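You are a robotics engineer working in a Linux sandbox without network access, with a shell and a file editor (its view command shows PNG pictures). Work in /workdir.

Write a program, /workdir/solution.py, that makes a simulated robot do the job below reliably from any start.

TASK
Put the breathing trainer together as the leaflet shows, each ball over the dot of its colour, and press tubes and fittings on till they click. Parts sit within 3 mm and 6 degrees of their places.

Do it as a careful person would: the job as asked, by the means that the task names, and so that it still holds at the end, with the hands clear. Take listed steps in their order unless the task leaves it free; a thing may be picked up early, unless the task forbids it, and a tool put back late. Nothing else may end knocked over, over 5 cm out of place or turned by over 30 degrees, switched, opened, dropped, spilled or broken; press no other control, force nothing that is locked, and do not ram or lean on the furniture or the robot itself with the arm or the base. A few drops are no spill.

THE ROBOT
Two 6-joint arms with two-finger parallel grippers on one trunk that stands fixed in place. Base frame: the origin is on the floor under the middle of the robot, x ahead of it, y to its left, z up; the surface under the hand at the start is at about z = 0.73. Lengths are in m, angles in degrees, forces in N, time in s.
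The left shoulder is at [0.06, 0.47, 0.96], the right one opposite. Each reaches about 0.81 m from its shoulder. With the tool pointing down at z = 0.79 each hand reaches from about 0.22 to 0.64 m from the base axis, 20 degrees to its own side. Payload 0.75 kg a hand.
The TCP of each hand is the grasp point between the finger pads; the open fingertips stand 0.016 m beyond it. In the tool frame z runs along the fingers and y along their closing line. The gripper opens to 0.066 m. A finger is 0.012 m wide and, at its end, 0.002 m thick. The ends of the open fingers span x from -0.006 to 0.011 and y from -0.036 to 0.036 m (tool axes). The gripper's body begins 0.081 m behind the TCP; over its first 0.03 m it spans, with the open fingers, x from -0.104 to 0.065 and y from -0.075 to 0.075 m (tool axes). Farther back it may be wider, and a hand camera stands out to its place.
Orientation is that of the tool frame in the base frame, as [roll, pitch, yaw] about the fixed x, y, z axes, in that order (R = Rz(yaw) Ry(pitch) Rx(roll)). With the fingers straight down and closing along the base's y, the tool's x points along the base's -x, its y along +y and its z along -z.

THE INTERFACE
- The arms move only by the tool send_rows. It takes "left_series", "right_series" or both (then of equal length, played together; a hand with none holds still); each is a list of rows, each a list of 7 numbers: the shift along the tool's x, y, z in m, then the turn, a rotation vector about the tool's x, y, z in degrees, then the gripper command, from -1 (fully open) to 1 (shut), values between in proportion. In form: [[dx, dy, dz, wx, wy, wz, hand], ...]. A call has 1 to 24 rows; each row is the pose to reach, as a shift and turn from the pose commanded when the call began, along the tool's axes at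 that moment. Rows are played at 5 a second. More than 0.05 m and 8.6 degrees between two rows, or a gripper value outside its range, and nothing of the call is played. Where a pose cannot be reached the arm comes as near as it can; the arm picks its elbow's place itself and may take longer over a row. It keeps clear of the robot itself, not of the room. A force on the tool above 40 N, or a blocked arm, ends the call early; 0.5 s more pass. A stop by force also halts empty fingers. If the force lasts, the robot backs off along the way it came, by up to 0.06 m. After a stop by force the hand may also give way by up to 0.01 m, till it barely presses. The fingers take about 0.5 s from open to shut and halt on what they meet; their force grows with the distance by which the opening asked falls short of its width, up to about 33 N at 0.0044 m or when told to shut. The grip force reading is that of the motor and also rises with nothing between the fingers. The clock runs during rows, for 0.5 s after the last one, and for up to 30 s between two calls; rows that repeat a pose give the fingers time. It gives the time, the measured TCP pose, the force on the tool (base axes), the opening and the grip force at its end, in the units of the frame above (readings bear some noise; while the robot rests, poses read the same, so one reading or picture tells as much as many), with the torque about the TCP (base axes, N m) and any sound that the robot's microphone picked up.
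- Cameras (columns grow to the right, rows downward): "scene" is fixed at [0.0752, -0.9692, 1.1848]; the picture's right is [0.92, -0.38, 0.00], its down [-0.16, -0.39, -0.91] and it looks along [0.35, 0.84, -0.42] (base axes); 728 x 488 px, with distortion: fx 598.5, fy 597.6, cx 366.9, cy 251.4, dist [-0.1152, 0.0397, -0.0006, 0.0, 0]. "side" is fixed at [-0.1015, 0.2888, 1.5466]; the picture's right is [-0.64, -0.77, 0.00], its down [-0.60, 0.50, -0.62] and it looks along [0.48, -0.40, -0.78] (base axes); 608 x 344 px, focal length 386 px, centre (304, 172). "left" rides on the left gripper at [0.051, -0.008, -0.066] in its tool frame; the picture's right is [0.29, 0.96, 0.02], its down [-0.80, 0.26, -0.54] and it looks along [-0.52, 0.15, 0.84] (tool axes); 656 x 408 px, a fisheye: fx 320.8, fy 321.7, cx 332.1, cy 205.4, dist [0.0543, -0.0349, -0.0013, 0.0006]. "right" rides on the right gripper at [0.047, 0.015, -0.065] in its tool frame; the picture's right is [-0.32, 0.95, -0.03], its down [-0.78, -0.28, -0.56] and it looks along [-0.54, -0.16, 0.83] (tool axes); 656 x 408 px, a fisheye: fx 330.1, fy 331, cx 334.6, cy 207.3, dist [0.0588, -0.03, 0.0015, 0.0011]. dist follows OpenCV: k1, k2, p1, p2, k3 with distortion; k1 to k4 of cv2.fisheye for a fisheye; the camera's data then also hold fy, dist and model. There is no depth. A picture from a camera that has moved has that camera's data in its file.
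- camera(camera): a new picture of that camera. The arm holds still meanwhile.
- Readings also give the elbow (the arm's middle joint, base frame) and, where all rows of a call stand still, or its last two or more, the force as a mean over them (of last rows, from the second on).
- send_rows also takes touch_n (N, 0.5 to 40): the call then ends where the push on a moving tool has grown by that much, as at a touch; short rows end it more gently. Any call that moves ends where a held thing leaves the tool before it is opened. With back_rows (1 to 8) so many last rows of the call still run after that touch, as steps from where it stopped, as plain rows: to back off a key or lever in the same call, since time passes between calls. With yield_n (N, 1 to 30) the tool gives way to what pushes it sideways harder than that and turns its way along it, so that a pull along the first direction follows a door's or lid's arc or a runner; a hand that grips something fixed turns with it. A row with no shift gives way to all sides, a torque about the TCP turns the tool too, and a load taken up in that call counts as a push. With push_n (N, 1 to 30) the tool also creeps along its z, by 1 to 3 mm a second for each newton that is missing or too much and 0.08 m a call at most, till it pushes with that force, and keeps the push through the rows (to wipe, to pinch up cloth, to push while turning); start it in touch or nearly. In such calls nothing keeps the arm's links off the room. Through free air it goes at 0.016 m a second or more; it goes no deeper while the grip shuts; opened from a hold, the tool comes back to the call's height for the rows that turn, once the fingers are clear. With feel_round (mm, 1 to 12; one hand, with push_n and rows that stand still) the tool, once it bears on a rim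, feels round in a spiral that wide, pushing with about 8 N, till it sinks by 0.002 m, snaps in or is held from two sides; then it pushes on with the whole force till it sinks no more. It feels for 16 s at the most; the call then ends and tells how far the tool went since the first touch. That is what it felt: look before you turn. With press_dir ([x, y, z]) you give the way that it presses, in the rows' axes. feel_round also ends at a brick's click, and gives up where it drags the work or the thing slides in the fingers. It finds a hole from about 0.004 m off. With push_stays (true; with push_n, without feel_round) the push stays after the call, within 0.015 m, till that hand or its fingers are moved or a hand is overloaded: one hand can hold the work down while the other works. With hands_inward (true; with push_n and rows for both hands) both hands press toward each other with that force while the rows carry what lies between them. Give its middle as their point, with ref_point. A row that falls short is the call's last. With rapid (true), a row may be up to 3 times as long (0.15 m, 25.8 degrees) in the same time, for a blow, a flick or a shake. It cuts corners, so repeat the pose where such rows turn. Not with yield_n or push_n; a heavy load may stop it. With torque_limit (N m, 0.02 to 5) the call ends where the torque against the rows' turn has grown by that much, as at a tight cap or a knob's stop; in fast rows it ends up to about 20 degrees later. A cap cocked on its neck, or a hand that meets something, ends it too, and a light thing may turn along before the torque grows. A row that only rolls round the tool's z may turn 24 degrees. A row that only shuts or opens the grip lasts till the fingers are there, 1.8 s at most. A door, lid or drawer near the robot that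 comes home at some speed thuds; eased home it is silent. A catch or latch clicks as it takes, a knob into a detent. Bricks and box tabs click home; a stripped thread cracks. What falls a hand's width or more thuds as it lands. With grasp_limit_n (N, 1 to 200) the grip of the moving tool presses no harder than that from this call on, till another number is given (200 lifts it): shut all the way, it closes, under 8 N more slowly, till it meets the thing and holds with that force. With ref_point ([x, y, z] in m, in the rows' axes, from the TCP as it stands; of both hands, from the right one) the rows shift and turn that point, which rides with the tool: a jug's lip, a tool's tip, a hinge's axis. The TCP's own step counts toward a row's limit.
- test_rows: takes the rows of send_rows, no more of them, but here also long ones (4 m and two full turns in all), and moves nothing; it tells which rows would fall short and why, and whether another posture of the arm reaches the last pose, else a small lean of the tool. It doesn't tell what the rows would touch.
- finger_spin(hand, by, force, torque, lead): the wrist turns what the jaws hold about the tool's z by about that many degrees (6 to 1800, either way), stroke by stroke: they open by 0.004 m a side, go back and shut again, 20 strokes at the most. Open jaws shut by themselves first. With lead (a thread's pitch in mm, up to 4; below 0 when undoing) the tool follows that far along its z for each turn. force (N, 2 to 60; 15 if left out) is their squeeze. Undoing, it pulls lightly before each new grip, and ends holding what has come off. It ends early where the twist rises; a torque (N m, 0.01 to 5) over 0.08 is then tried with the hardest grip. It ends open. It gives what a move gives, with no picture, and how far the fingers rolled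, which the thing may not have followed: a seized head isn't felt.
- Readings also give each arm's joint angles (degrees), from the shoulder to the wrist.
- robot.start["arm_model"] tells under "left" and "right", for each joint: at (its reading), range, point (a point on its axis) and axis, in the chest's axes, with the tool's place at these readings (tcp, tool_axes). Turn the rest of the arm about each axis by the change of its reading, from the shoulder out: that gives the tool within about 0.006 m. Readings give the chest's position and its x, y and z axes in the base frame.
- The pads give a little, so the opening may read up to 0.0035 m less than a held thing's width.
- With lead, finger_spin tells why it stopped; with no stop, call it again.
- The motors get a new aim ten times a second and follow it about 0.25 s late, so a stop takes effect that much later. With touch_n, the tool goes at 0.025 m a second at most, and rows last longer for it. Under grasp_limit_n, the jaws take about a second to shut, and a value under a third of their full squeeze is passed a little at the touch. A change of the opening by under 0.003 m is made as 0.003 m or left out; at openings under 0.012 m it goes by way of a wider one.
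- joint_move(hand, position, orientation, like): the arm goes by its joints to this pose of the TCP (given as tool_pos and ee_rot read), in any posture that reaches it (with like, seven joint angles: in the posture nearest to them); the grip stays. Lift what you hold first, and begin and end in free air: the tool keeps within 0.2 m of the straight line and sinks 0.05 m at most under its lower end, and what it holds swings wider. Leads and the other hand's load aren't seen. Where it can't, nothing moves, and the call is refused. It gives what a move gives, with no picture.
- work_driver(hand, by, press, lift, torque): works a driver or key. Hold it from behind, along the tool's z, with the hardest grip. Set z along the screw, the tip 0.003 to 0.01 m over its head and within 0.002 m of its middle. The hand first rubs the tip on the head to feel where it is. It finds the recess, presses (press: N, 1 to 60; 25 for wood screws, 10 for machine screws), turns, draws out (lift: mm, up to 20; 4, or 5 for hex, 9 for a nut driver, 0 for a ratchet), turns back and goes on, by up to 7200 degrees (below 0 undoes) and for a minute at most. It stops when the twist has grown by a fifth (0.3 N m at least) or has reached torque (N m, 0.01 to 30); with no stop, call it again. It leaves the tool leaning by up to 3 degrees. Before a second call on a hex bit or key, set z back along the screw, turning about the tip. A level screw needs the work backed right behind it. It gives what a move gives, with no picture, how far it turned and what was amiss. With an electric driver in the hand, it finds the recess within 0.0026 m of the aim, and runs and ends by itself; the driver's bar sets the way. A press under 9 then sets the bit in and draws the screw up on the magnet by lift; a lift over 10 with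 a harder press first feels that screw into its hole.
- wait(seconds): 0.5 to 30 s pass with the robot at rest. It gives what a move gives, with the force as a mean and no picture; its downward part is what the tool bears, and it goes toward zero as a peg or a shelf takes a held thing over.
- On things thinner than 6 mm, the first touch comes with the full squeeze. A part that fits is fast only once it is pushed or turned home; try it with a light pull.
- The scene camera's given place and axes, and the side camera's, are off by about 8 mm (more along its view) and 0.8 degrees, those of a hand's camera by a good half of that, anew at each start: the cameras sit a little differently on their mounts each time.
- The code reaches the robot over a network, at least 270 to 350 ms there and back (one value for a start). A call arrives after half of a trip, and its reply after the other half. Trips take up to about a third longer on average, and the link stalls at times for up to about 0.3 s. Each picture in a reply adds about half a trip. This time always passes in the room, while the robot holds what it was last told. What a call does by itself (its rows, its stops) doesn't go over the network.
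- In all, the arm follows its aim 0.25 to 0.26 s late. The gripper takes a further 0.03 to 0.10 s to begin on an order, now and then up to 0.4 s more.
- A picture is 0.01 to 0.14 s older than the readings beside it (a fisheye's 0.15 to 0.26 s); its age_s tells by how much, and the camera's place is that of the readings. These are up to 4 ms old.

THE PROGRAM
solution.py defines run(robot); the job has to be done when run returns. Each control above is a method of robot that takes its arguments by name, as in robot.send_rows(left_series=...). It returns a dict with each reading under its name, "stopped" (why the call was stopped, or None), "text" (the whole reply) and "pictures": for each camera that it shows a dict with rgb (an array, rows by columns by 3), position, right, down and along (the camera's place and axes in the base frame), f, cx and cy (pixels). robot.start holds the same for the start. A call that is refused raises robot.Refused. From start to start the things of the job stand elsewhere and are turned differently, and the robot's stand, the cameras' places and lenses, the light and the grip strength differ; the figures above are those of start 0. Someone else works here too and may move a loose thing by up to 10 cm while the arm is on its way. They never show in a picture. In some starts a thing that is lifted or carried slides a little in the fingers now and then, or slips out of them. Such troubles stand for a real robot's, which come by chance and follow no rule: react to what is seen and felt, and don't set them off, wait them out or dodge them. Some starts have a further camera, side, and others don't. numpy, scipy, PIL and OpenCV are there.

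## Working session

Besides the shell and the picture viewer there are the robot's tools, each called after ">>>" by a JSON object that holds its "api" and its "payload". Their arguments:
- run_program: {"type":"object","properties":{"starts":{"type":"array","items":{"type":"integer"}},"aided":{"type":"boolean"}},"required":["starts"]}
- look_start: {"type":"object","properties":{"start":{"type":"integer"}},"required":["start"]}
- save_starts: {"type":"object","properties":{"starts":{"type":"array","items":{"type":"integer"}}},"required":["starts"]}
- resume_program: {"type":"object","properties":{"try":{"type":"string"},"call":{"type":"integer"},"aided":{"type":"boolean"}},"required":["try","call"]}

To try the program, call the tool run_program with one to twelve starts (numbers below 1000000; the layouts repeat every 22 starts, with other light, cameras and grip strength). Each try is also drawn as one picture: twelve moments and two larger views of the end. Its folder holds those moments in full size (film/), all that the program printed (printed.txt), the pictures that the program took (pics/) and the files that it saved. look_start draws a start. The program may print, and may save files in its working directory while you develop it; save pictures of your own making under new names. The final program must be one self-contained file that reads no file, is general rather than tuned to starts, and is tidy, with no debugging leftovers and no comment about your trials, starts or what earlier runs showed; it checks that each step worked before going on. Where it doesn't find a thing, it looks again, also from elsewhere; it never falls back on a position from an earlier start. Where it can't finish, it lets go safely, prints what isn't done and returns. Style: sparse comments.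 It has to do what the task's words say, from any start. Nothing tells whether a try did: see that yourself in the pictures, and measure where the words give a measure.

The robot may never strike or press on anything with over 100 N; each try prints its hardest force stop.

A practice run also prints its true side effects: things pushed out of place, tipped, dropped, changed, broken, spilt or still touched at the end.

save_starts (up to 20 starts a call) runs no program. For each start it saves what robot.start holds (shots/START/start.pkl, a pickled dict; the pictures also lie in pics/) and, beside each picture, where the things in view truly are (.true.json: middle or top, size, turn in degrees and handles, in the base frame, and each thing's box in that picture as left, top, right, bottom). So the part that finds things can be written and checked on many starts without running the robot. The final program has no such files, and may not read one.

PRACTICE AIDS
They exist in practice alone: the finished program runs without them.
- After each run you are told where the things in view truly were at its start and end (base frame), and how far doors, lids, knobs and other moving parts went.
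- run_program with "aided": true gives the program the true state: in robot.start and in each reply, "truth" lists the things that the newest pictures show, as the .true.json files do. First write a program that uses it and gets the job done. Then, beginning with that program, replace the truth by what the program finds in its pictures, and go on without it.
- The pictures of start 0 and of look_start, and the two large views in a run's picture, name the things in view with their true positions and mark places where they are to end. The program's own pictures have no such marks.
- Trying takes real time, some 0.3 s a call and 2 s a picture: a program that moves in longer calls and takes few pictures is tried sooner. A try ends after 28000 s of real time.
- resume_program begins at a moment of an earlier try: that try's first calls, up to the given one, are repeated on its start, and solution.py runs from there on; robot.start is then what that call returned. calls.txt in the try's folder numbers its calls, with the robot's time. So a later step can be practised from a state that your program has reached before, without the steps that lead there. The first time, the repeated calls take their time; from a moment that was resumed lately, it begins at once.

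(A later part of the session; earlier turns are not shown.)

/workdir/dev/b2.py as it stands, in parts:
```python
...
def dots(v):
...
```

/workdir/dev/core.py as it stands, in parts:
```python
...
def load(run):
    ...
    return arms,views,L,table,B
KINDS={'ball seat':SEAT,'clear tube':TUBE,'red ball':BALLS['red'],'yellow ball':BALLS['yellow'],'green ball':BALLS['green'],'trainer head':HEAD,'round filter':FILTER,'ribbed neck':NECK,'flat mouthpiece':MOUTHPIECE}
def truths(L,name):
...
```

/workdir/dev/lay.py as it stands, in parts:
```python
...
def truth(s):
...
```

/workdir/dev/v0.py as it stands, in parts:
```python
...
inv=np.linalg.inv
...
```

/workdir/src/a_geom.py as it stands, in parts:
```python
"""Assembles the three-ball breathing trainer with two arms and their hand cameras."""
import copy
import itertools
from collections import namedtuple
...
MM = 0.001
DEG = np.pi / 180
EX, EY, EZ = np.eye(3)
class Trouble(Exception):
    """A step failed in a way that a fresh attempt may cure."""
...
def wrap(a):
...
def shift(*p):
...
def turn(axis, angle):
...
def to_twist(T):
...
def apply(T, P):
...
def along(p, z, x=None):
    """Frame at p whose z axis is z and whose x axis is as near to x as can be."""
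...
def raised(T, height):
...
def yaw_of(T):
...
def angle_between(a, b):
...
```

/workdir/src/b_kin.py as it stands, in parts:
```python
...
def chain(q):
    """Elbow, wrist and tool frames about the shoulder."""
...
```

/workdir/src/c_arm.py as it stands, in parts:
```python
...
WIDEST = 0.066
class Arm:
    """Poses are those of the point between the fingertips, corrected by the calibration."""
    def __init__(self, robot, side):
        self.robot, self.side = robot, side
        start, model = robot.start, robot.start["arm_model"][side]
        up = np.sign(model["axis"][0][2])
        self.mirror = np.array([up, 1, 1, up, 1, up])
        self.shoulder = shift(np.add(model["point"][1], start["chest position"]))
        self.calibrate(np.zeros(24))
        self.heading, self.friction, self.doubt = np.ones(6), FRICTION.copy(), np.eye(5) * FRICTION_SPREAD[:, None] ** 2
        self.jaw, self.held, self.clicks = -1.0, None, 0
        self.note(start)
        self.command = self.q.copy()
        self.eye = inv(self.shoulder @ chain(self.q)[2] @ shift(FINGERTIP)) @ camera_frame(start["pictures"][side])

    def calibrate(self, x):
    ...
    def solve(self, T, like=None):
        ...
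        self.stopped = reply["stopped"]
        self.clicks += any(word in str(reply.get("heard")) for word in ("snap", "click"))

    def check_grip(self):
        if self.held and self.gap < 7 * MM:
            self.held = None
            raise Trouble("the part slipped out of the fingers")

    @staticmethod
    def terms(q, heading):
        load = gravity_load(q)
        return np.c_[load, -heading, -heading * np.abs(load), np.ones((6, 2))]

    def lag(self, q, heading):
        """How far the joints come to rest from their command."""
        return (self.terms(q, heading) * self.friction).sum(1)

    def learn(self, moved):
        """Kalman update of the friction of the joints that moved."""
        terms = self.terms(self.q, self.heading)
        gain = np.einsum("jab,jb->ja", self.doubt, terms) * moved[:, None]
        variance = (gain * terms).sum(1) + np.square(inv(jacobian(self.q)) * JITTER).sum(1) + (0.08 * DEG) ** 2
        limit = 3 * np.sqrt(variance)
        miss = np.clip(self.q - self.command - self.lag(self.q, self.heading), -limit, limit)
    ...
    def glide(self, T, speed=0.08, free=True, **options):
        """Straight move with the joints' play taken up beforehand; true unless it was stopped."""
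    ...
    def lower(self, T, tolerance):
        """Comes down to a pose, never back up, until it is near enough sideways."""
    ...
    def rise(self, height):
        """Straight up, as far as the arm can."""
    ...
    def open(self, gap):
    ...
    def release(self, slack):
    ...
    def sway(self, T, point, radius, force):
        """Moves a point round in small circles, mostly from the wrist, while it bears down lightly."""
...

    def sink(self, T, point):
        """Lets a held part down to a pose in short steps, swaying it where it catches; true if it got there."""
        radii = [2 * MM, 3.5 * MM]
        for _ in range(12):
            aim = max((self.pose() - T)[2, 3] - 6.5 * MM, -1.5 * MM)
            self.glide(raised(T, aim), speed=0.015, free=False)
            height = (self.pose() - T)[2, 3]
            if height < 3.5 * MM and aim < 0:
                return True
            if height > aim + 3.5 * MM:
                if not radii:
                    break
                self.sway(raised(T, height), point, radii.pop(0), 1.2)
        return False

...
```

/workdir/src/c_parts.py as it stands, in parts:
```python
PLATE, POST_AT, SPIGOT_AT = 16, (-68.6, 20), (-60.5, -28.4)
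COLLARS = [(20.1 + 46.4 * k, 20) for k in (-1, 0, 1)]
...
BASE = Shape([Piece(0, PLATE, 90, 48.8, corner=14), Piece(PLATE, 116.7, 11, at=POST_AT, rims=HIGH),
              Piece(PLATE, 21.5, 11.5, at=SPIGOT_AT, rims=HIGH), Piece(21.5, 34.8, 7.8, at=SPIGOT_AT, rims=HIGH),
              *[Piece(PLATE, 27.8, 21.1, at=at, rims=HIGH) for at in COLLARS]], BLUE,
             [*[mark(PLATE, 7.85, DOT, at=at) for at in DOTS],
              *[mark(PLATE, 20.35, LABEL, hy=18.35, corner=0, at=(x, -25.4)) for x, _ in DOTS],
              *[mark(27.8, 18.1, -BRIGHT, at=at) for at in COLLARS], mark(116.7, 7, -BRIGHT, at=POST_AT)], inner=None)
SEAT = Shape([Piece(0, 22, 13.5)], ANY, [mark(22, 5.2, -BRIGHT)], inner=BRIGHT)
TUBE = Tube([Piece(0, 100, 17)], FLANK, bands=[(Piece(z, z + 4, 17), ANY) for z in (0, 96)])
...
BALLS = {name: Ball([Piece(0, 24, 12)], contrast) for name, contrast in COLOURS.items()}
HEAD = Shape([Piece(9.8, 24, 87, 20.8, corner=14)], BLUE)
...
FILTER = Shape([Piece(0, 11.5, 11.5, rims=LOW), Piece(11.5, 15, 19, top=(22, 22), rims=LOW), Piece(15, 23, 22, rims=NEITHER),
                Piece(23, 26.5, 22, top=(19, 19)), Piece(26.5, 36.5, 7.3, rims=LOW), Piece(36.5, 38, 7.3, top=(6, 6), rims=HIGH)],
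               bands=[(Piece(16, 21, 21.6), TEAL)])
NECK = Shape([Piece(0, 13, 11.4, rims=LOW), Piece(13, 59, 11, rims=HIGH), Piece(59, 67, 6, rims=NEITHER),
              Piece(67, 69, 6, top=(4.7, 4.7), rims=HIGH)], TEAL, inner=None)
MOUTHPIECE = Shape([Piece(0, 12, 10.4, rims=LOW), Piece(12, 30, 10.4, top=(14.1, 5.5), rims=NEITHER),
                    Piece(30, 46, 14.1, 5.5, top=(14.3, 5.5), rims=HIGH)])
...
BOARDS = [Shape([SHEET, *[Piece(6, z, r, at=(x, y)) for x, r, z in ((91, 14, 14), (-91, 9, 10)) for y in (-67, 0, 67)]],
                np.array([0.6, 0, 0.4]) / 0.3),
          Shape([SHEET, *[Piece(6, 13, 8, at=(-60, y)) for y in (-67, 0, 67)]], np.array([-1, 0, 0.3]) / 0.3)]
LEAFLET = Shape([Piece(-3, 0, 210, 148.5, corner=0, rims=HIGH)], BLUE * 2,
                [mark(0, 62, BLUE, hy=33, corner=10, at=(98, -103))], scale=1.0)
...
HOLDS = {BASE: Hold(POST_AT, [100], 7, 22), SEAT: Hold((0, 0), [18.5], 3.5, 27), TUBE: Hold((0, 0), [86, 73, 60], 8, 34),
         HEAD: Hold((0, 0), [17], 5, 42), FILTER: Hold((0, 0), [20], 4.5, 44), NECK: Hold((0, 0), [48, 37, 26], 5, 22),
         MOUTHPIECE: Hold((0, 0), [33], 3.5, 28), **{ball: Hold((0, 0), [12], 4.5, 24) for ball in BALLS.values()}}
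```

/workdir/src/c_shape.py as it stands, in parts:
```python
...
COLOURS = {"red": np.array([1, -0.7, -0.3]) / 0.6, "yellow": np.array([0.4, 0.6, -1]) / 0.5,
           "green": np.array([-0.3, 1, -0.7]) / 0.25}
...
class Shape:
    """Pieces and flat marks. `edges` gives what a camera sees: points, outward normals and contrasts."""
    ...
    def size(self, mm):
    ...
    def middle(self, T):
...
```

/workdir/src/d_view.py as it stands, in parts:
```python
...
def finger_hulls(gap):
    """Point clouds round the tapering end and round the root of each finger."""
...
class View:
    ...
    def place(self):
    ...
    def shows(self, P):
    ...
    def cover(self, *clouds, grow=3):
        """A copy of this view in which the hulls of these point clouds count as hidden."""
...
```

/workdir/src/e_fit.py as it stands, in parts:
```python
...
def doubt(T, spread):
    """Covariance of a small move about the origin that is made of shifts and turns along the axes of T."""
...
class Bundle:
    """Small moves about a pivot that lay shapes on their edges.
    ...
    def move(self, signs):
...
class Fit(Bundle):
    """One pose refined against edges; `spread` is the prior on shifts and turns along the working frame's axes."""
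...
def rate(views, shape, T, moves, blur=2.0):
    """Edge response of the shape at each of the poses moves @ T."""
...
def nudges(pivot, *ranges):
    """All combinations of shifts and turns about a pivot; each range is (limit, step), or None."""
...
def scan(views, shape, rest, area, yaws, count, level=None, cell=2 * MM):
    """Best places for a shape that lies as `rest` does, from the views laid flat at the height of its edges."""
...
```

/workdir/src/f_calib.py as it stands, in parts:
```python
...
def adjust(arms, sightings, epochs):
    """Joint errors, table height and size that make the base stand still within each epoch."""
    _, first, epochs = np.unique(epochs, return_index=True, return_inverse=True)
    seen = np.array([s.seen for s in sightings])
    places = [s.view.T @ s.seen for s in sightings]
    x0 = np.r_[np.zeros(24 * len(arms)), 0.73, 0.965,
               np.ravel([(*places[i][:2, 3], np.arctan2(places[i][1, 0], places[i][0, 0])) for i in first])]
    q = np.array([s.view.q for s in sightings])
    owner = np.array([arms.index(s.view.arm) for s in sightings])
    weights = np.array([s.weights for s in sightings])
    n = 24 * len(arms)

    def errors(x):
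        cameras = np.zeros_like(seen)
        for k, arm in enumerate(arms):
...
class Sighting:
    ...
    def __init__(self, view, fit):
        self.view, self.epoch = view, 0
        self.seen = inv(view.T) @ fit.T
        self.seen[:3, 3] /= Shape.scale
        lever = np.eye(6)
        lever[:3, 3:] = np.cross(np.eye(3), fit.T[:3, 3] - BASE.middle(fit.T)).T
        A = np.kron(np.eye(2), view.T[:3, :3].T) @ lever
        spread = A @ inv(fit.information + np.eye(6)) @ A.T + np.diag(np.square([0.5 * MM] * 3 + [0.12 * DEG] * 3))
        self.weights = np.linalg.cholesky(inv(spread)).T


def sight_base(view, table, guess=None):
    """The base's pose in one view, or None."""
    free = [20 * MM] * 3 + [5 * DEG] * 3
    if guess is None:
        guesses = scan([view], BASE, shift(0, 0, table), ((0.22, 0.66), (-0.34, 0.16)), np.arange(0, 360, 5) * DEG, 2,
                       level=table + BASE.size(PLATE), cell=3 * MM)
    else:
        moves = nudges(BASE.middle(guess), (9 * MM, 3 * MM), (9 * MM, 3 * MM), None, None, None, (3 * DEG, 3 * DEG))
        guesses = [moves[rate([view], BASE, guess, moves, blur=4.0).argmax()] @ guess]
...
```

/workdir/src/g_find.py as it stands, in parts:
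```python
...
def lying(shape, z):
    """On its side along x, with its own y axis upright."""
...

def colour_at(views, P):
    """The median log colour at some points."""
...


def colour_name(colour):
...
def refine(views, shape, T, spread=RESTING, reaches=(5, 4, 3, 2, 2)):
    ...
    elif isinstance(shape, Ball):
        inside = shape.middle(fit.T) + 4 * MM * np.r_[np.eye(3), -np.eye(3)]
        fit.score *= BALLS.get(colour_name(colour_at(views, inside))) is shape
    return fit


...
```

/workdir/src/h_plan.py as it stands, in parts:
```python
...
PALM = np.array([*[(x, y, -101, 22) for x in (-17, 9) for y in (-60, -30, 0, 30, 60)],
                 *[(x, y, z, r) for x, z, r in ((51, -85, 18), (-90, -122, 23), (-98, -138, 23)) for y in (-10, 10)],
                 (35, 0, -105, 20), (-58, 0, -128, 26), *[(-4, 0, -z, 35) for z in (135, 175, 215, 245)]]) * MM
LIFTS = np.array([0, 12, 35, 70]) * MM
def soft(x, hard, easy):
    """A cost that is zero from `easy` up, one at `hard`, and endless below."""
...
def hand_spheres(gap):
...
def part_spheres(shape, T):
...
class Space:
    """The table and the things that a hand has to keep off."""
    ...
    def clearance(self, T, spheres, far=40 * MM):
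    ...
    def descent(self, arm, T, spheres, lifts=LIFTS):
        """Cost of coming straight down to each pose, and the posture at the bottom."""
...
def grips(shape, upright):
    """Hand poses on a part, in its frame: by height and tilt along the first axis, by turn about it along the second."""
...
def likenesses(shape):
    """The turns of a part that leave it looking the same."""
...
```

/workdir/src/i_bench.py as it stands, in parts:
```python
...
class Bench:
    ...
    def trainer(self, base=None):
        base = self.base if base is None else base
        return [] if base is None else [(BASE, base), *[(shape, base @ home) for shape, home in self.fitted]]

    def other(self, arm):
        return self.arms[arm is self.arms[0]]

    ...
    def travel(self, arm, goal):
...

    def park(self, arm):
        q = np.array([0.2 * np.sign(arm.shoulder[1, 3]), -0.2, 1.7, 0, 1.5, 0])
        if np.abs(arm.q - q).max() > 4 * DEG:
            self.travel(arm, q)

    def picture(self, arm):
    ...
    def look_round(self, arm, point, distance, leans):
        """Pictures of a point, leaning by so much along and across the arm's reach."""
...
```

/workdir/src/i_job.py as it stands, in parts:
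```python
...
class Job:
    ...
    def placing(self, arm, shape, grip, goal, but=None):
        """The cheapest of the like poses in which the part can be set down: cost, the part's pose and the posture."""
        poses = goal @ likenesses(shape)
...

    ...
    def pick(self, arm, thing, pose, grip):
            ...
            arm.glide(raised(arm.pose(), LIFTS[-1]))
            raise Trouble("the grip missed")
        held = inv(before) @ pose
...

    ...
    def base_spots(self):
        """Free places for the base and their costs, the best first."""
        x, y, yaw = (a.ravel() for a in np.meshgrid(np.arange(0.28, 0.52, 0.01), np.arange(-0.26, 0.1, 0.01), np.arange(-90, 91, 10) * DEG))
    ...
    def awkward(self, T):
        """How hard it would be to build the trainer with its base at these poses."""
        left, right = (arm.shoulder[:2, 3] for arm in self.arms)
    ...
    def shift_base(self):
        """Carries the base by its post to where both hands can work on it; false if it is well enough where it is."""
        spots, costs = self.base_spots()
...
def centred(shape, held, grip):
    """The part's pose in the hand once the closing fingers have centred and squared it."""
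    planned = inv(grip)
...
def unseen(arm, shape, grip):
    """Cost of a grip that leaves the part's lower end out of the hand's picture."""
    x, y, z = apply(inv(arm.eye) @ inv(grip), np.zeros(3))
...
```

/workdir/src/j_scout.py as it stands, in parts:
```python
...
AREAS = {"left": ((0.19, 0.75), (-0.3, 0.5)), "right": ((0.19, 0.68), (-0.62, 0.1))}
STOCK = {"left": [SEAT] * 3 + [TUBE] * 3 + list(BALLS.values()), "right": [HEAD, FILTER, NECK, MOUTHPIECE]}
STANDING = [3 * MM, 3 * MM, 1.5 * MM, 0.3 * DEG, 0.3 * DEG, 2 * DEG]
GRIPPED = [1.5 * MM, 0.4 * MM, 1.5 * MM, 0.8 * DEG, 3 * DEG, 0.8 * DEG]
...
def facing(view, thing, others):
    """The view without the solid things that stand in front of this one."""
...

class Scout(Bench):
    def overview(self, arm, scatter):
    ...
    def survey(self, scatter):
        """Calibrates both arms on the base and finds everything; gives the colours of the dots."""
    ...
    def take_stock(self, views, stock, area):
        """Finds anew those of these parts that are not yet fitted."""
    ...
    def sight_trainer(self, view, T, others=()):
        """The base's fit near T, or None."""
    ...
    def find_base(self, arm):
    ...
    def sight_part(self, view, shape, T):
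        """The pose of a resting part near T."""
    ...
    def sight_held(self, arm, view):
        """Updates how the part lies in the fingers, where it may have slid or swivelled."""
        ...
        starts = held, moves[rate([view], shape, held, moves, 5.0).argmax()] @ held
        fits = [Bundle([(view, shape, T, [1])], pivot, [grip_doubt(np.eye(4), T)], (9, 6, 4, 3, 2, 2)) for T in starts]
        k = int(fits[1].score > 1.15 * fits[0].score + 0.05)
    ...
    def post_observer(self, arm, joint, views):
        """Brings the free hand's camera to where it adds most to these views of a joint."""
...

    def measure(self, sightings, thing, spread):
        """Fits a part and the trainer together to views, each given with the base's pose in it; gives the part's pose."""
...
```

```bash
cd /workdir && python - <<'E'
p='/workdir/src/j_scout.py'; s=open(p).read()
a=s.index('    def measure(')
s=s[:a]+'''    def observe(self, arm, joint, thing, views, count):
        """Views from the free hand, each placed by the base, until there are so many in all."""
        other, tried, good = self.other(arm), list(views), []
        hand = [apply(arm.pose(), P) for P in (*finger_hulls(arm.gap), PALM[:10, :3] * [1.8, 1.3, 0.9])]
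        while len(views + good) < count and len(tried) < count + 1:
            if len(tried) > len(views) or self.parked(other):
                self.post_observer(arm, joint, tried)
            view = self.picture(other).cover(*hand)
            fit = self.sight_trainer(view, self.base, [thing])
            tried.append(view)
            if fit:
                view.T = self.base @ inv(fit.T) @ view.T
                good.append(view)
        return good

    def align(self, arm, joint, count):
        """Measures the held part against the trainer, from so many directions; the joint is given on the base."""
        own = self.picture(arm)
        self.sight_held(arm, own)
        shape, pose = thing = arm.held[0], arm.pose() @ arm.held[1]
        fit = self.sight_trainer(own, self.base, [thing])
        self.base = fit.T if fit else self.base
        useful = fit and own.shows(apply(pose, shape.size(shape.pieces[0].low))).mean() > 0.15
        others = self.observe(arm, apply(self.base, joint), thing, [own] if useful else [], count)
        if not fit and not others:
            raise Trouble("the base is no longer there")
        pivot, things = pose[:3, 3], [thing, *self.trainer()]
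        grip, hand, *cameras = np.eye(2 + len(others))
        terms = [(facing(view, t, things), *t, camera + (grip + hand) * (t is thing))
                 for view, camera in zip([own, *others], [-hand, *cameras]) for t in things
                 if t is thing or (t[0] not in (SEAT, *BALLS.values()) and (fit or view is not own))]
        start = np.zeros(6 * len(grip))
        if not fit:
            moves = nudges(pivot, (10 * MM, MM), (10 * MM, MM), (2 * MM, 2 * MM), None, None, None)
            start[6:9] = moves[rate([facing(v, thing, things) for v in others], shape, pose, moves, 2.5).argmax(), :3, 3]
        doubts = [grip_doubt(shift(-pivot) @ arm.pose(), *arm.held), *[doubt(np.eye(4), STANDING)] * (len(grip) - 1)]
        bundle = Bundle(terms, pivot, doubts, (6, 4, 3, 2, 2), start)
        mark_('joint', shape=shape, T0=pose, T=bundle.move(grip + hand) @ pose, arm=arm, base=self.base, fitted=self.fitted, x=bundle.x,
              tally=[t for t, term in zip(bundle.tally, terms) if term[2] is pose],
              cams=[(v.arm.side, v.index, inv(bundle.move(c)) @ v.T) for v, c in zip([own, *others], [-hand, *cameras])])
        arm.held = shape, inv(arm.pose()) @ bundle.move(grip) @ pose
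        self.base = bundle.move(-hand) @ self.base

    def shows_home(self, view, shape, home):
        """Whether a view shows the part in its place."""
        base = self.sight_trainer(view, self.base, [(shape, self.base @ home)])
        if not base:
            return False
        T = base.T @ home
        view = facing(view, (shape, T), self.trainer(base.T))
        if isinstance(shape, Ball):
            mark_('home', shape=shape, T0=T, T=T, score=0, seen=colour_at([view], inside(shape, T)), arm=view.arm)
            return BALLS.get(colour_name(colour_at([view], inside(shape, T)))) is shape
        fit = Fit([view], shape, T, [MM, MM, 1.5 * MM, DEG, DEG, DEG], (4, 3, 2, 2))
        mark_('home', shape=shape, T0=T, T=fit.T, score=fit.score, seen=fit.seen, arm=view.arm)
        return fit.score > 0.3 and norm((fit.T - T)[:3, 3]) < 3 * MM

    def at_home(self, arm, shape, home):
        """Whether the part is in its place, as seen from where the hands are or else from round about."""
        point = shape.middle(self.base @ home)
        views = itertools.chain((self.picture(a) for a in self.arms if not self.parked(a)),
                                self.look_round(arm, point, 0.2, ((0.7, 0), (0.5, 0.6), (0.5, -0.6))))
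        return any(self.shows_home(view, shape, home) for view in views)
'''
s=s.replace('''class Scout(''','''def grip_doubt(hand, shape, held):
    """How a part may have moved in the fingers, its roll about its own axis included."""
    roll = doubt(hand @ held, [0] * 5 + [4 * DEG * (shape is MOUTHPIECE)])
    return doubt(hand @ shift(0, 0, -HOLDS[shape].depth * MM), GRIPPED) + roll


def levelled(shape, T):
    """The pose set upright if it nearly is."""
    if angle_between(T[:3, 2], EZ) > (2 if shape is HEAD else 7) * DEG:
        return T
    return along(shape.middle(T), EZ, T[:3, 0]) @ shift(-shape.middle(np.eye(4)))


class Scout(''')
s=s.replace("[grip_doubt(np.eye(4), T)]","[grip_doubt(shift(-pivot), shape, T)]")
open(p,'w').write(s)

p='/workdir/src/i_bench.py'; s=open(p).read()
s=s.replace('''    def park(self, arm):
        q = np.array([0.2 * np.sign(arm.shoulder[1, 3]), -0.2, 1.7, 0, 1.5, 0])
        if np.abs(arm.q - q).max() > 4 * DEG:
            self.travel(arm, q)
''','''    @staticmethod
    def parked(arm):
        return np.abs(arm.q - arm.rest).max() < 4 * DEG

    def park(self, arm):
        if not self.parked(arm):
            self.travel(arm, arm.rest)
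''')
open(p,'w').write(s)
p='/workdir/src/c_arm.py'; s=open(p).read()
s=s.replace('''        self.calibrate(np.zeros(24))
''','''        self.rest = np.array([0.2 * np.sign(self.shoulder[1, 3]), -0.2, 1.7, 0, 1.5, 0])
        self.calibrate(np.zeros(24))
''')
open(p,'w').write(s)
p='/workdir/src/g_find.py'; s=open(p).read()
s=s.replace('''        inside = shape.middle(fit.T) + 4 * MM * np.r_[np.eye(3), -np.eye(3)]
        fit.score *= BALLS.get(colour_name(colour_at(views, inside))) is shape''','''        fit.score *= BALLS.get(colour_name(colour_at(views, inside(shape, fit.T)))) is shape''')
s=s.replace('''def colour_at(''','''def inside(shape, T):
    return shape.middle(T) + 4 * MM * np.r_[np.eye(3), -np.eye(3)]


def colour_at(''')
open(p,'w').write(s)
p='/workdir/src/f_calib.py'; s=open(p).read()
s=s.replace("self.view, self.epoch = view, 0","self.view, self.T, self.epoch = view, fit.T, 0")
a=s.index('def sight_base(')
s=s[:a]+'''def sight_base(view, table):
    """The bare base's fit in one view, or None."""
    starts = scan([view], BASE, shift(0, 0, table), ((0.22, 0.66), (-0.36, 0.2)), np.arange(0, 360, 5) * DEG, 2,
                  table + BASE.size(PLATE), 3 * MM)
    fits = [Fit([view], BASE, T, [20 * MM] * 3 + [5 * DEG] * 3, (9, 6, 4, 3, 2, 2)) for T in starts]
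    return max((f for f in fits if f.score > 0.5 and f.support > 70), key=lambda f: f.support, default=None)
'''
s=s.replace("np.arctan2(places[i][1, 0], places[i][0, 0])","yaw_of(places[i])")
open(p,'w').write(s)
E
rm src/i_job.py; echo "a_geom.py b_kin.py c_arm.py c_shape.py c_parts.py d_view.py e_fit.py f_calib.py g_find.py h_plan.py i_bench.py j_scout.py k_carry.py l_job.py" > src/order.txt
cat > src/k_carry.py <<'E'


# ---------------------------------------------------------------- picking up and putting down

Plan = namedtuple("Plan", "cost arm thing pose grip gap", defaults=[np.inf] + [None] * 5)
SLACK = 7 * MM


def width_of(shape):
    return shape.size(HOLDS[shape].width)


def unseen(arm, grip):
    """Cost of a grip that leaves the part's lower end out of the hand's picture."""
    _, y, z = apply(inv(arm.eye) @ inv(grip), np.zeros(3))
    return 1.5 * np.clip((abs(np.arctan2(y, z)) - 24 * DEG) / (10 * DEG), 0, 1)


class Carrier(Scout):
    def options(self, arm, thing):
        """The ways in which an arm can pick a thing up, the cheapest first."""
        shape, pose = thing
        upright, space, plans = pose[2, 2] > 0.7, self.space(), []
        G, tilt = grips(shape, upright)
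        flipped = pose @ shift(0, 0, shape.size(shape.height)) @ turn(0, np.pi)
        for end in [pose, flipped] if shape is TUBE and not upright else [pose]:
            T = end @ G
            lean = (angle_between(T[..., :3, 2], -EZ) / (50 * DEG)) ** 2 + (T[..., 2, 1] / 0.35) ** 2
            gaps = np.minimum(width_of(shape) + np.array([16, 9]) * MM, WIDEST)
            cost = np.full((*lean.shape, 2), np.inf)
            for n, gap in enumerate(gaps):
                cost[lean < 4, n] = lean[lean < 4] + 0.5 * n + space.descent(arm, T[lean < 4], hand_spheres(gap))[0]
            for k, row in enumerate(cost + 0.4 * (tilt[:, None, None] / (60 * DEG)) ** 2):
                for j in np.argsort(row.min(1))[:1 if len(likenesses(shape)) > 2 else 6]:
                    if np.isfinite(row[j].min()):
                        plans.append(Plan(row[j].min(), arm, thing, end, G[k, j], gaps[row[j].argmin()]))
        return sorted(plans, key=lambda plan: plan.cost)

    def placing(self, arm, shape, grip, goal, but=None):
        """The cheapest of the like poses in which the part can be set down: cost, the part's pose and the posture."""
        poses = goal @ likenesses(shape)
        T = poses @ grip
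        cost, q = self.space(but=but).descent(arm, T, hand_spheres(width_of(shape) + SLACK - 2 * MM))
        cost += 0.3 * (angle_between(T[:, :3, 2], -EZ) / (60 * DEG)) ** 2 + 0.03 * np.nan_to_num(np.abs(q[:, 5]))
        k = cost.argmin()
        return cost[k], poses[k], q[k]

    def choose(self, things, goal):
        """The cheapest plan to bring one of these things to the goal."""
        best = Plan()
        for plan in sorted((p for arm in self.arms for t in things for p in self.options(arm, t)), key=lambda p: p.cost):
            (shape, pose), cost = plan.thing, plan.cost + unseen(plan.arm, plan.grip)
            if cost < best.cost:
                cost += self.placing(plan.arm, shape, plan.grip, goal, pose)[0]
                best = plan._replace(cost=cost) if cost < best.cost else best
        return best

    def pick(self, plan):
        _, arm, thing, pose, grip, gap = plan
        shape = thing[0]
        self.park(self.other(arm))
        q = self.space().descent(arm, pose @ grip, hand_spheres(gap))[1]
        self.travel(arm, arm.solve(raised(pose @ grip, LIFTS[-1]), q))
        arm.open(WIDEST)
        pose = self.sight_part(self.picture(arm), shape, pose)
        arm.open(gap)
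        arm.lower(raised(pose @ grip, 30 * MM), 4 * MM)
        pose = self.sight_part(self.picture(arm), shape, pose)
        arm.lower(raised(pose @ grip, 14 * MM), 1.5 * MM)
        arm.glide(pose @ grip, touch_n=9)
        mark_('down', T=pose @ grip, arm=arm)
        held = centred(shape, inv(arm.pose()) @ pose, grip)
        arm.open(0)
        mark_('shut', arm=arm)
        if not 0.6 * width_of(shape) < arm.gap < width_of(shape) + 3 * MM:
            arm.open(gap)
            raise Trouble("the grip missed")
        arm.held = shape, held
        self.loose = [t for t in self.loose if t is not thing]
        arm.rise(LIFTS[-1])
        self.sight_held(arm, self.picture(arm))

    def set_down(self, arm, pose, q):
        shape = arm.held[0]
        self.travel(arm, arm.solve(raised(pose @ inv(arm.held[1]), 45 * MM), q))
        self.sight_held(arm, self.picture(arm))
        arm.glide(raised(pose @ inv(arm.held[1]), 12 * MM))
        arm.glide(raised(pose @ inv(arm.held[1]), -2 * MM), free=False, touch_n=9)
        arm.release(2 * SLACK)
        arm.rise(LIFTS[-1])
        return shape, pose

    def off_table(self, P):
        """How far points lie outside the part of the table that is known to be there."""
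        things = self.fixtures[:-1] + self.loose + self.trainer()
        hull = ConvexHull(np.concatenate([apply(T, shape.size(shape.corners))[:, :2] for shape, T in things])).equations
        return (P[..., :2] @ hull[:, :2].T + hull[:, 2]).max(-1)

    def free_spots(self, radius):
        """Level spots on the boards and the table with that much room round them."""
        P = np.stack(np.meshgrid(np.arange(0.27, 0.56, 0.02), np.arange(-0.46, 0.34, 0.02), [0, BASE.size(6)]), -1).reshape(-1, 3)
        P = P[self.off_table(P) < -radius] + self.table * EZ
        disc = np.array([(r * np.cos(t), r * np.sin(t), 0, 0) for r in np.linspace(0, radius, 5) for t in np.arange(0, 6.2, 0.3)])
        room = self.space().clearance(shift(P[:, None] + disc[:, :3] + 8 * MM * EZ), np.zeros((1, 4)))
        return P[(np.abs(room - 8 * MM) < 1.5 * MM).all(1)]

    def put_aside(self, arm, goal):
        """Sets the held part down so that a new grip can best bring it to the goal."""
        shape, grip = arm.held[0], inv(arm.held[1])
        rests = [(np.eye(4), 0.3)]
        if shape in (TUBE, NECK, MOUTHPIECE):
            rests += [(lying(shape, 0), 0)]
        choices = []
        for rest, cost in rests:
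            spots = self.free_spots(norm(apply(rest, shape.size(shape.corners))[:, :2], axis=1).max() + 3 * MM)
            spots = sorted(spots, key=lambda p: abs(norm((p - arm.shoulder[:3, 3])[:2]) - 0.42))[:9:4]
            yaws = [0] if rest[2, 2] > 0.7 and len(likenesses(shape)) > 2 else range(0, 360, 30)
            for spot, yaw in itertools.product(spots, yaws):
                more, pose, q = self.placing(arm, shape, grip, shift(spot) @ turn(2, yaw * DEG) @ rest)
                choices.append((cost + more, pose, q))
        best = np.inf, None
        for cost, pose, q in sorted(choices, key=lambda c: c[0])[:24]:
            if cost < best[0]:
                cost += min(self.choose([(shape, pose)], goal).cost, 20)
                best = (cost, pose, q) if cost < best[0] else best
        mark_('aside', cost=best[0])
        if best[1] is None:
            raise Trouble("there is no place to put the part down")
        self.park(self.other(arm))
        self.loose.append(self.set_down(arm, *best[1:]))

    def fetch(self, shape, goal):
        """Gets a part into a hand that can bring it to the goal, by way of a new grip if need be."""
        for limit in (3.5, 5, np.inf):
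            things = [t for t in self.loose if t[0] is shape]
            if not things:
                raise Trouble("the part is not in sight")
            plan = self.choose(things, goal)
            mark_('choose', cost=plan.cost)
            if plan.cost < limit:
                return self.pick(plan)
            plan = min((p for arm in self.arms for t in things for p in self.options(arm, t)), key=lambda p: p.cost, default=None)
            if not plan:
                break
            self.pick(plan)
            self.put_aside(plan.arm, goal)
        raise Trouble("no hand can get at the part")

    def awkward(self, T):
        """How hard it would be to build the trainer with its base at these poses."""
        left, right = (arm.shoulder[:2, 3] for arm in self.arms)
        collars = apply(T, BASE.size(np.c_[COLLARS, [0] * 3]))[..., :2]
        fittings = apply(T, BASE.size([(*SPIGOT_AT, 0), (0, POST_AT[1], 0)]))[..., :2]
        far = np.maximum(norm(collars - left, axis=-1).max(-1), norm(fittings - right, axis=-1).max(-1))
        near = np.minimum(collars[..., 0].min(-1), fittings[..., 0].min(-1))
        return ((np.maximum(far - 0.57, 0) / 0.06) ** 2 + (np.maximum(0.29 - near, 0) / 0.04) ** 2
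                + (wrap(yaw_of(T) - 10 * DEG) / (60 * DEG)) ** 2)

    def base_spots(self):
        """Free places for the base and their costs, the best first."""
        x, y, yaw = (a.ravel() for a in np.meshgrid(np.arange(0.28, 0.52, 0.01), np.arange(-0.26, 0.1, 0.01), np.arange(-90, 91, 10) * DEG))
        T = shift(np.c_[x, y, np.full(len(x), self.table)]) @ turn(2, yaw)
        cost = self.awkward(T) + soft(-self.off_table(apply(T, BASE.size(BASE.pieces[0].low[::4]))).max(1), -10 * MM, 0)
        ok = np.isfinite(cost)
        spheres = part_spheres(Shape(BASE.pieces[:1]), np.eye(4))
        cost[ok] += soft(Space(0, self.fixtures + self.loose).clearance(T[ok], spheres), 6 * MM, 25 * MM)
        order = np.argsort(cost)[:np.isfinite(cost).sum()]
        keep = np.unique(np.r_[np.arange(40), np.geomspace(40, 3000, 80)].astype(int))
        return T[order[keep[keep < len(order)]]], cost[order[keep[keep < len(order)]]]

    def shift_base(self):
        """Carries the base by its post to where both hands can work on it; false if it is well enough where it is."""
        spots, costs = self.base_spots()
        best = self.awkward(self.base) - 0.5, None, None
        for plan in (p for arm in self.arms for p in self.options(arm, (BASE, self.base)) if len(spots)):
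            total = plan.cost + costs + self.space(but=self.base).descent(plan.arm, spots @ plan.grip, hand_spheres(plan.gap))[0]
            if total.min() < best[0]:
                best = total.min(), plan, spots[total.argmin()]
        _, plan, spot = best
        mark_('shift', now=self.awkward(self.base), then=best[0], T0=self.base, T=spot)
        if plan:
            self.pick(plan)
            q = self.space().descent(plan.arm, spot @ plan.grip, hand_spheres(plan.gap))[1]
            self.base = spot
            self.set_down(plan.arm, spot, q)
            self.find_base(plan.arm)
        return bool(plan)


def centred(shape, held, grip):
    """The part's pose in the hand once the closing fingers have centred and squared it."""
    depth = HOLDS[shape].depth * MM
    at = apply(held @ grip, -depth * EZ)
    return shift(at * [1, 0, 1]) @ turn(1, to_twist(held @ grip)[4]) @ shift(0, 0, depth) @ inv(grip)
E
cat > src/l_job.py <<'E'


# ---------------------------------------------------------------- the job

# A part's place on the base, how far above it the part first meets the trainer, and whether it has to click.
Step = namedtuple("Step", "name shape home entry clicks")


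def leaflet(colours):
    def step(name, shape, at, z, entry, clicks=True):
        return Step(name, shape, shift(BASE.size([*at, z])), BASE.size(entry), clicks)

    return [*[step(f"seat for the {name} ball", SEAT, at, 18, 8, False) for name, at in zip(colours, COLLARS)],
            *[step(f"tube for the {name} ball", TUBE, at, 18, 22) for name, at in zip(colours, COLLARS)],
            *[step(f"{name} ball", BALLS[name], at, 37.7, 79, False) for name, at in zip(colours, COLLARS)],
            step("head", HEAD, (-1.2, 20), 110, 9), step("filter", FILTER, SPIGOT_AT, 26, 9),
            step("neck", NECK, SPIGOT_AT, 52.8, 11.3), step("mouthpiece", MOUTHPIECE, SPIGOT_AT, 111.8, 10)]


def last_held(step):
    """Where on the base the hand lets go of the part: a ball at the top of its tube."""
    return raised(step.home, step.entry * isinstance(step.shape, Ball))


class Job(Carrier):
    def approach(self, arm, step, joint):
        """Brings the held part over its place; gives the pose on the base in which it is to go there."""
        for _ in range(3):
            held = arm.held[1]
            cost, pose, q = self.placing(arm, step.shape, inv(held), self.base @ last_held(step))
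            if not np.isfinite(cost):
                self.put_aside(arm, self.base @ last_held(step))
                raise Trouble("the place is out of reach with this grip")
            goal = inv(self.base) @ pose
            self.park(self.other(arm))
            self.travel(arm, arm.solve(raised(pose @ inv(held), joint[2] - last_held(step)[2, 3] + 40 * MM), q))
            self.align(arm, joint, 1)
            if norm(to_twist(arm.held[1] @ inv(held))[3:]) < 6 * DEG or isinstance(step.shape, Ball):
                break
        return goal

    def insert(self, arm, step, radius):
        """Puts the held part in its place and lets go; true if it clicked."""
        joint, clicks = raised(step.home, step.entry)[:3, 3], arm.clicks
        goal = self.approach(arm, step, joint)

        def hand(height, offset=(0, 0)):
            return shift(*offset, height) @ self.base @ goal @ inv(arm.held[1])

        if isinstance(step.shape, Ball):
            arm.lower(hand(14 * MM), 3 * MM)
            self.align(arm, joint, 1)
            arm.lower(hand(0), 1.5 * MM)
        else:
            pecks = [(0, 0)] * 2 + [(radius * np.cos(t), radius * np.sin(t)) for t in np.array([0, 120, 240, 60, 180, 300]) * DEG]
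            arm.lower(hand(step.entry + 9 * MM), 3 * MM)
            for k, offset in enumerate(pecks):
                self.align(arm, joint, 3 if k == 1 else 2)
                arm.lower(hand(step.entry + 2.5 * MM, offset), 0.8 * MM)
                mark_('peck', k=k, shape=step.shape, home=step.home, T=hand(0, offset), arm=arm)
                if arm.sink(hand(0, offset), arm.held[1][:3, 3]) or arm.clicks > clicks:
                    break
                mark_('stuck', k=k, shape=step.shape, home=step.home, T=hand(0, offset), arm=arm)
                arm.rise(step.entry + 10 * MM - (arm.pose() - hand(0))[2, 3])
            else:
                raise Trouble("the part does not go on")
            mark_('sunk', k=k, shape=step.shape, home=step.home, T=hand(0, offset), arm=arm)
            for k in range(3 * step.clicks):
                if k:
                    self.align(arm, joint, 2)
                    arm.glide(hand(0), speed=0.015, free=False)
                    arm.sway(hand(0), arm.held[1][:3, 3], 1.5 * MM, 5)
                if arm.clicks > clicks or arm.press(arm.held[1][:3, 3]):
                    break
        mark_('let', k=0, shape=step.shape, home=step.home, T=hand(0), arm=arm)
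        arm.release(SLACK)
        arm.rise(LIFTS[-1])
        return arm.clicks > clicks

    def thumb(self, step):
        """Presses a part that stands in its place home from above, with the fingers shut; true if it clicked."""
        shape = step.shape
        top = self.base @ raised(step.home, shape.size(shape.height) - 22 * MM * (shape is TUBE))
        T = top @ turn(2, np.arange(0, 360, 15) * DEG)[:, None] @ turn(1, np.pi + np.arange(-40, 41, 10) * DEG)
        choices = []
        for arm in self.arms:
            cost, q = self.space().descent(arm, T, hand_spheres(0))
            cost += (angle_between(T[..., :3, 2], -EZ) / (20 * DEG)) ** 2
            best = np.unravel_index(cost.argmin(), cost.shape)
            choices.append((cost[best], arm, inv(self.base) @ T[best], q[best]))
        cost, arm, hand, q = min(choices, key=lambda c: c[0])
        if not np.isfinite(cost):
            raise Trouble("no hand can press the part home")
        self.loose.append((shape, self.base @ step.home))
        self.park(self.other(arm))
        self.travel(arm, arm.solve(raised(self.base @ hand, LIFTS[-1]), q))
        arm.open(WIDEST)
        fit = self.sight_trainer(self.picture(arm), self.base, [self.loose.pop()])
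        self.base = fit.T if fit else self.base
        arm.open(0)
        arm.lower(raised(self.base @ hand, 30 * MM), 1.5 * MM)
        arm.sink(raised(self.base @ hand, -15 * MM), np.zeros(3), radii=())
        clicked = arm.press(np.zeros(3))
        arm.rise(LIFTS[-1])
        return clicked

    def holder(self):
        return next((arm for arm in self.arms if arm.held), None)

    def regain(self, step, attempt):
        """Looks the table over anew after something went wrong; true if the part turns out to stand in its place."""
        for arm in self.arms:
            if self.space().clearance(arm.pose(), hand_spheres(arm.gap)) < 25 * MM:
                arm.rise(45 * MM)
        holder = self.holder()
        arm = self.other(holder) if holder else self.arms[step.shape in STOCK["right"]]
        self.find_base(arm)
        if holder:
            return False
        if self.at_home(arm, step.shape, step.home):
            return True
        self.take_stock(self.overview(arm, 0.02), STOCK[arm.side], AREAS[arm.side])
        return False

    def fit(self, step):
        problem = None
        for attempt in range(7):
            try:
                mark_('attempt', job=self, name=step.name, attempt=attempt, problem=problem)
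                if attempt and self.regain(step, attempt):
                    if not step.clicks or self.thumb(step):
                        return
                    raise Trouble("it stands in its place but does not click")
                if attempt in (2, 4) and self.holder():
                    self.put_aside(self.holder(), self.base @ last_held(step))
                if not self.holder():
                    self.fetch(step.shape, self.base @ last_held(step))
                arm = self.holder()
                clicked = self.insert(arm, step, (2.2, 3.8)[attempt % 2] * MM)
                if clicked if step.clicks else self.at_home(arm, step.shape, step.home):
                    return
                raise Trouble("it did not click" if step.clicks else "it does not show in its place")
            except (Trouble, self.robot.Refused) as error:
                problem = error
        raise Trouble(problem)

    def prepare(self):
        """Surveys the table and brings the base within reach; gives the colours of its dots."""
        for attempt in range(4):
            try:
                colours = self.survey(0.03 * bool(attempt))
                mark_('survey', job=self)
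                for _ in range(2):
                    if not self.shift_base():
                        break
                return colours
            except (Trouble, self.robot.Refused) as error:
                problem = error
                mark_('note', text=str(error))
                self.let_go()
        raise Trouble(problem)

    def let_go(self):
        """Sets down whatever a hand still holds and lifts the hands off the table."""
        for arm in self.arms:
            with contextlib.suppress(Trouble, self.robot.Refused):
                if arm.held and arm.held[0] is not BASE:
                    self.put_aside(arm, self.base)
            with contextlib.suppress(Trouble, self.robot.Refused):
                if arm.held:
                    lowest = apply(arm.pose(), part_spheres(*arm.held)[:, :3])[:, 2].min()
                    arm.glide(raised(arm.pose(), self.table - lowest), free=False, touch_n=9)
                    arm.release(2 * SLACK)
                arm.rise(45 * MM)


def run(robot):
    job = Job(robot)
    steps = leaflet(COLOURS)
    try:
        steps = leaflet(job.prepare())
        for step in steps:
            job.fit(step)
            job.fitted.append((step.shape, step.home))
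        print("The trainer is put together.")
    except Trouble as problem:
        print(f"Not fitted: {', '.join(step.name for step in steps[len(job.fitted):])} ({problem}).")
        job.let_go()
    for arm in job.arms:
        with contextlib.suppress(Trouble, robot.Refused):
            job.park(arm)
E
python - <<'E'
p='/workdir/src/a_geom.py'; s=open(p).read()
s=s.replace("import copy\n","import contextlib\nimport copy\n")
open(p,'w').write(s)
p='/workdir/src/c_arm.py'; s=open(p).read()
s=s.replace("def sink(self, T, point):","def sink(self, T, point, radii=(2 * MM, 3.5 * MM)):").replace("radii = [2 * MM, 3.5 * MM]","radii = list(radii)")
open(p,'w').write(s)
p='/workdir/src/i_bench.py'; s=open(p).read()
s=s.replace('''        base = self.base if base is None else base
        return [] if base is None else [(BASE, base), *[(shape, base @ home) for shape, home in self.fitted]]
''','''        base = self.base if base is None else base
        if base is None or any(arm.held and arm.held[0] is BASE for arm in self.arms):
            return []
        return [(BASE, base), *[(shape, base @ home) for shape, home in self.fitted]]
''')
open(p,'w').write(s)
E
cat > dev/dry.py <<'E'
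exec(open("core.py").read())
import lay,traceback
from multiprocessing import Pool
M=[]
def mark_(n,**k): M.append((n,k))
def name_of(shape): return next(k for k,v in [*globals().items(),*BALLS.items()] if v is shape)
class Fake:
    class Refused(Exception): pass
    def __init__(s,n): s.start=pickle.load(open('/workdir/shots/%d/start.pkl'%n,'rb')); s.r=dict(s.start); s.n=0
def play(a,commands,**k):
    a.command=commands[-1]; a.q=a.command+a.lag(a.command,a.heading); a.gap=(1-a.jaw)/2*WIDEST
    if a.jaw>.99: a.gap=a.want
    return True
Arm.play=play; Arm.learn=lambda *a:None
def swing(a,q): a.q=q; a.command=q-a.lag(q,a.heading); a.robot.n+=1
Arm.swing=swing
def press(a,p): a.clicks+=1; return True
Arm.press=press
class V:
    def __init__(s,a): s.T=a.pose()@a.eye
def align(s,arm,joint,count):
    if count>1 and s.parked(s.other(arm)):
        s.post_observer(arm,apply(s.base,joint),[V(arm)])
        if s.parked(s.other(arm)): mark_('note',text='NOWATCH')
Job.picture=lambda s,a:V(a); Job.sight_part=lambda s,v,shape,T:T; Job.align=align; Job.sight_held=lambda *a:None; Job.find_base=lambda *a:None; Job.at_home=lambda *a:True
def regain(*a): raise KeyError
Job.regain=regain
_pick=Job.pick
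def pick(s,plan): plan.arm.want=width_of(plan.thing[0])-.002; mark_('pick',plan=plan); _pick(s,plan)
Job.pick=pick
def world(job,n,seed):
    tr=lay.truth(n); b=[t for t in tr if 'base' in t['name']][0]; Shape.scale=b['size'][0]/.18; job.table=b['foot_top_z'][0]; rng=np.random.default_rng(seed*100+n)
    job.base=shift(*b['centre'][:2],job.table)@turn(2,b['yaw']*DEG); job.fixtures=[]
    for sh,nm in zip(BOARDS,('white tube board','grey fittings board')):
        job.fixtures+=[(sh,shift(*t['centre'][:2],job.table)@turn(2,(t['yaw']+90)*DEG)) for t in tr if t['name']==nm][:1]
    job.fixtures.append((LEAFLET,shift(b['centre'][0]+.19,b['centre'][1]-.06,job.table)@turn(2,-np.pi/2)@turn(0,60*DEG)@shift(0,.1485,0)))
    for t in tr:
        if t['name'] in KINDS:
            sh=KINDS[t['name']]; R=turn(2,(t['yaw']+rng.uniform(0,360)*(t['tilt']>45))*DEG)@(lying(sh,0) if t['tilt']>45 and not isinstance(sh,Ball) else np.eye(4))
            job.loose.append((sh,shift(t['centre']-sh.middle(R))@R))
def one(a):
    n,seed=a; M.clear(); job=Job(Fake(n)); t0=time.time(); out='%2d '%n
    try:
        out+='v%d '%sum(len(job.overview(a,0)) for a in job.arms); world(job,n,seed)
        for _ in range(2):
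            if not job.shift_base(): break
        sh=[k for m,k in M if m=='shift']; out+='>'.join('%.1f'%k['now'] for k in sh)+' (%.2f %.2f %d) '%(*job.base[:2,3],yaw_of(job.base)/DEG)
        for step in leaflet(COLOURS):
            M.clear(); out+=' '+name_of(step.shape)[0]
            if any(t[0] is step.shape for t in job.loose):
                try: job.fit(step)
                except KeyError: out+='FAIL(%s)'%M[-1][1]['problem']; job.arms[0].held=job.arms[1].held=None
                for m,k in M:
                    if m=='choose': out+='%.1f'%k['cost']
                    if m=='aside': out+='[A%.1f]'%k['cost']
                    if m=='note': out+=k['text']
                    if m=='pick' and step.shape in(TUBE,NECK,MOUTHPIECE): p=k['plan']; out+='%s%d'%(p.arm.side[0],np.round(angle_between(p.grip[:3,2],-EZ)/DEG/10))
            job.fitted.append((step.shape,step.home))
    except Trouble as e: out+='TROUBLE %s %s'%(e,[f.name for f in traceback.extract_tb(e.__traceback__)][1:])
    return out+' n%d t%d'%(job.robot.n,time.time()-t0)
if __name__=='__main__':
    for r in Pool(2).imap(one,[(n,int(sys.argv[1])) for n in (map(int,sys.argv[2:]) if sys.argv[2:] else range(22))]): print(r)
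E
cd dev; OMP_NUM_THREADS=1 timeout 550 python dry.py 0 0 1 2 3 4 5 6 7
```

```text
 0 v9 18.7>3.0 (0.33 -0.16 20)  S0.4 S0.7NOWATCH S1.6 T1.3l6 T1.9l4 T1.9l6 r0.3 y0.3 g1.8 H0.0 F0.1 N3.0r9 M2.1r8 n73 t12
 1 v9 0.8>0.0 (0.37 -0.01 10)  S0.4 S0.3 S0.4 T1.2l6 T1.4l6 T3.8l8[A1.1]0.3l1 r0.2 y0.2 g0.6 H0.3 F0.1 N1.5r4 M2.2r8 n74 t18
 2 v9 3.4>0.3 (0.35 -0.06 20)  S0.5NOWATCH S0.4NOWATCH S0.6 T1.2l6 T1.7l6 T3.0r6 r0.2 y0.5 g0.5 H0.0 F0.1 N1.4r8 M2.0r8 n62 t11
 3 v9 10.4>1.7 (0.42 -0.08 29)  S1.0 S1.1 S1.2 T0.6l3 T1.3l6 T6.4l9[A1.4]1.4l6 r1.1 y0.5 g1.2 H0.1 F0.1 N1.4r6 MFAIL(no hand can get at the part)inf n73 t21
 4 v9 2.0>0.1 (0.39 -0.01 20)  S0.4 S0.3 S0.3 T1.2l6 T1.2l6 T1.2l5 r0.2 y0.2 g0.5 H0.4 F0.1 N1.4r4 M1.4r6 n73 t10
 5 v9 1.9>0.5 (0.36 -0.08 29)  S0.7 S0.6 S0.6 T1.2l6 T1.2l6 T1.3l6 r0.4 y0.4 g0.4 H0.0 F0.1 N2.5r6 M1.4r7 n67 t11
 6 v9 10.5>0.3 (0.37 -0.05 20)  S0.7 S0.5 S0.6 T1.4l4 T1.8l7 T4.6l8[A1.5]0.7l3 r0.3 y0.6 g0.4 H0.7 F0.1 N1.5r8 M3.4r8 n76 t13
 7 v9 14.1>1.6 (0.31 -0.06 80)  S0.3NOWATCH S0.2 S0.6 T0.2r2NOWATCH T2.0l6 T1.7l5 r0.3 y0.3 g0.1 H0.0 F0.2 N4.9r9[A1.4]1.3r6 Minfr9[A2.7]2.4r5 n78 t18
```

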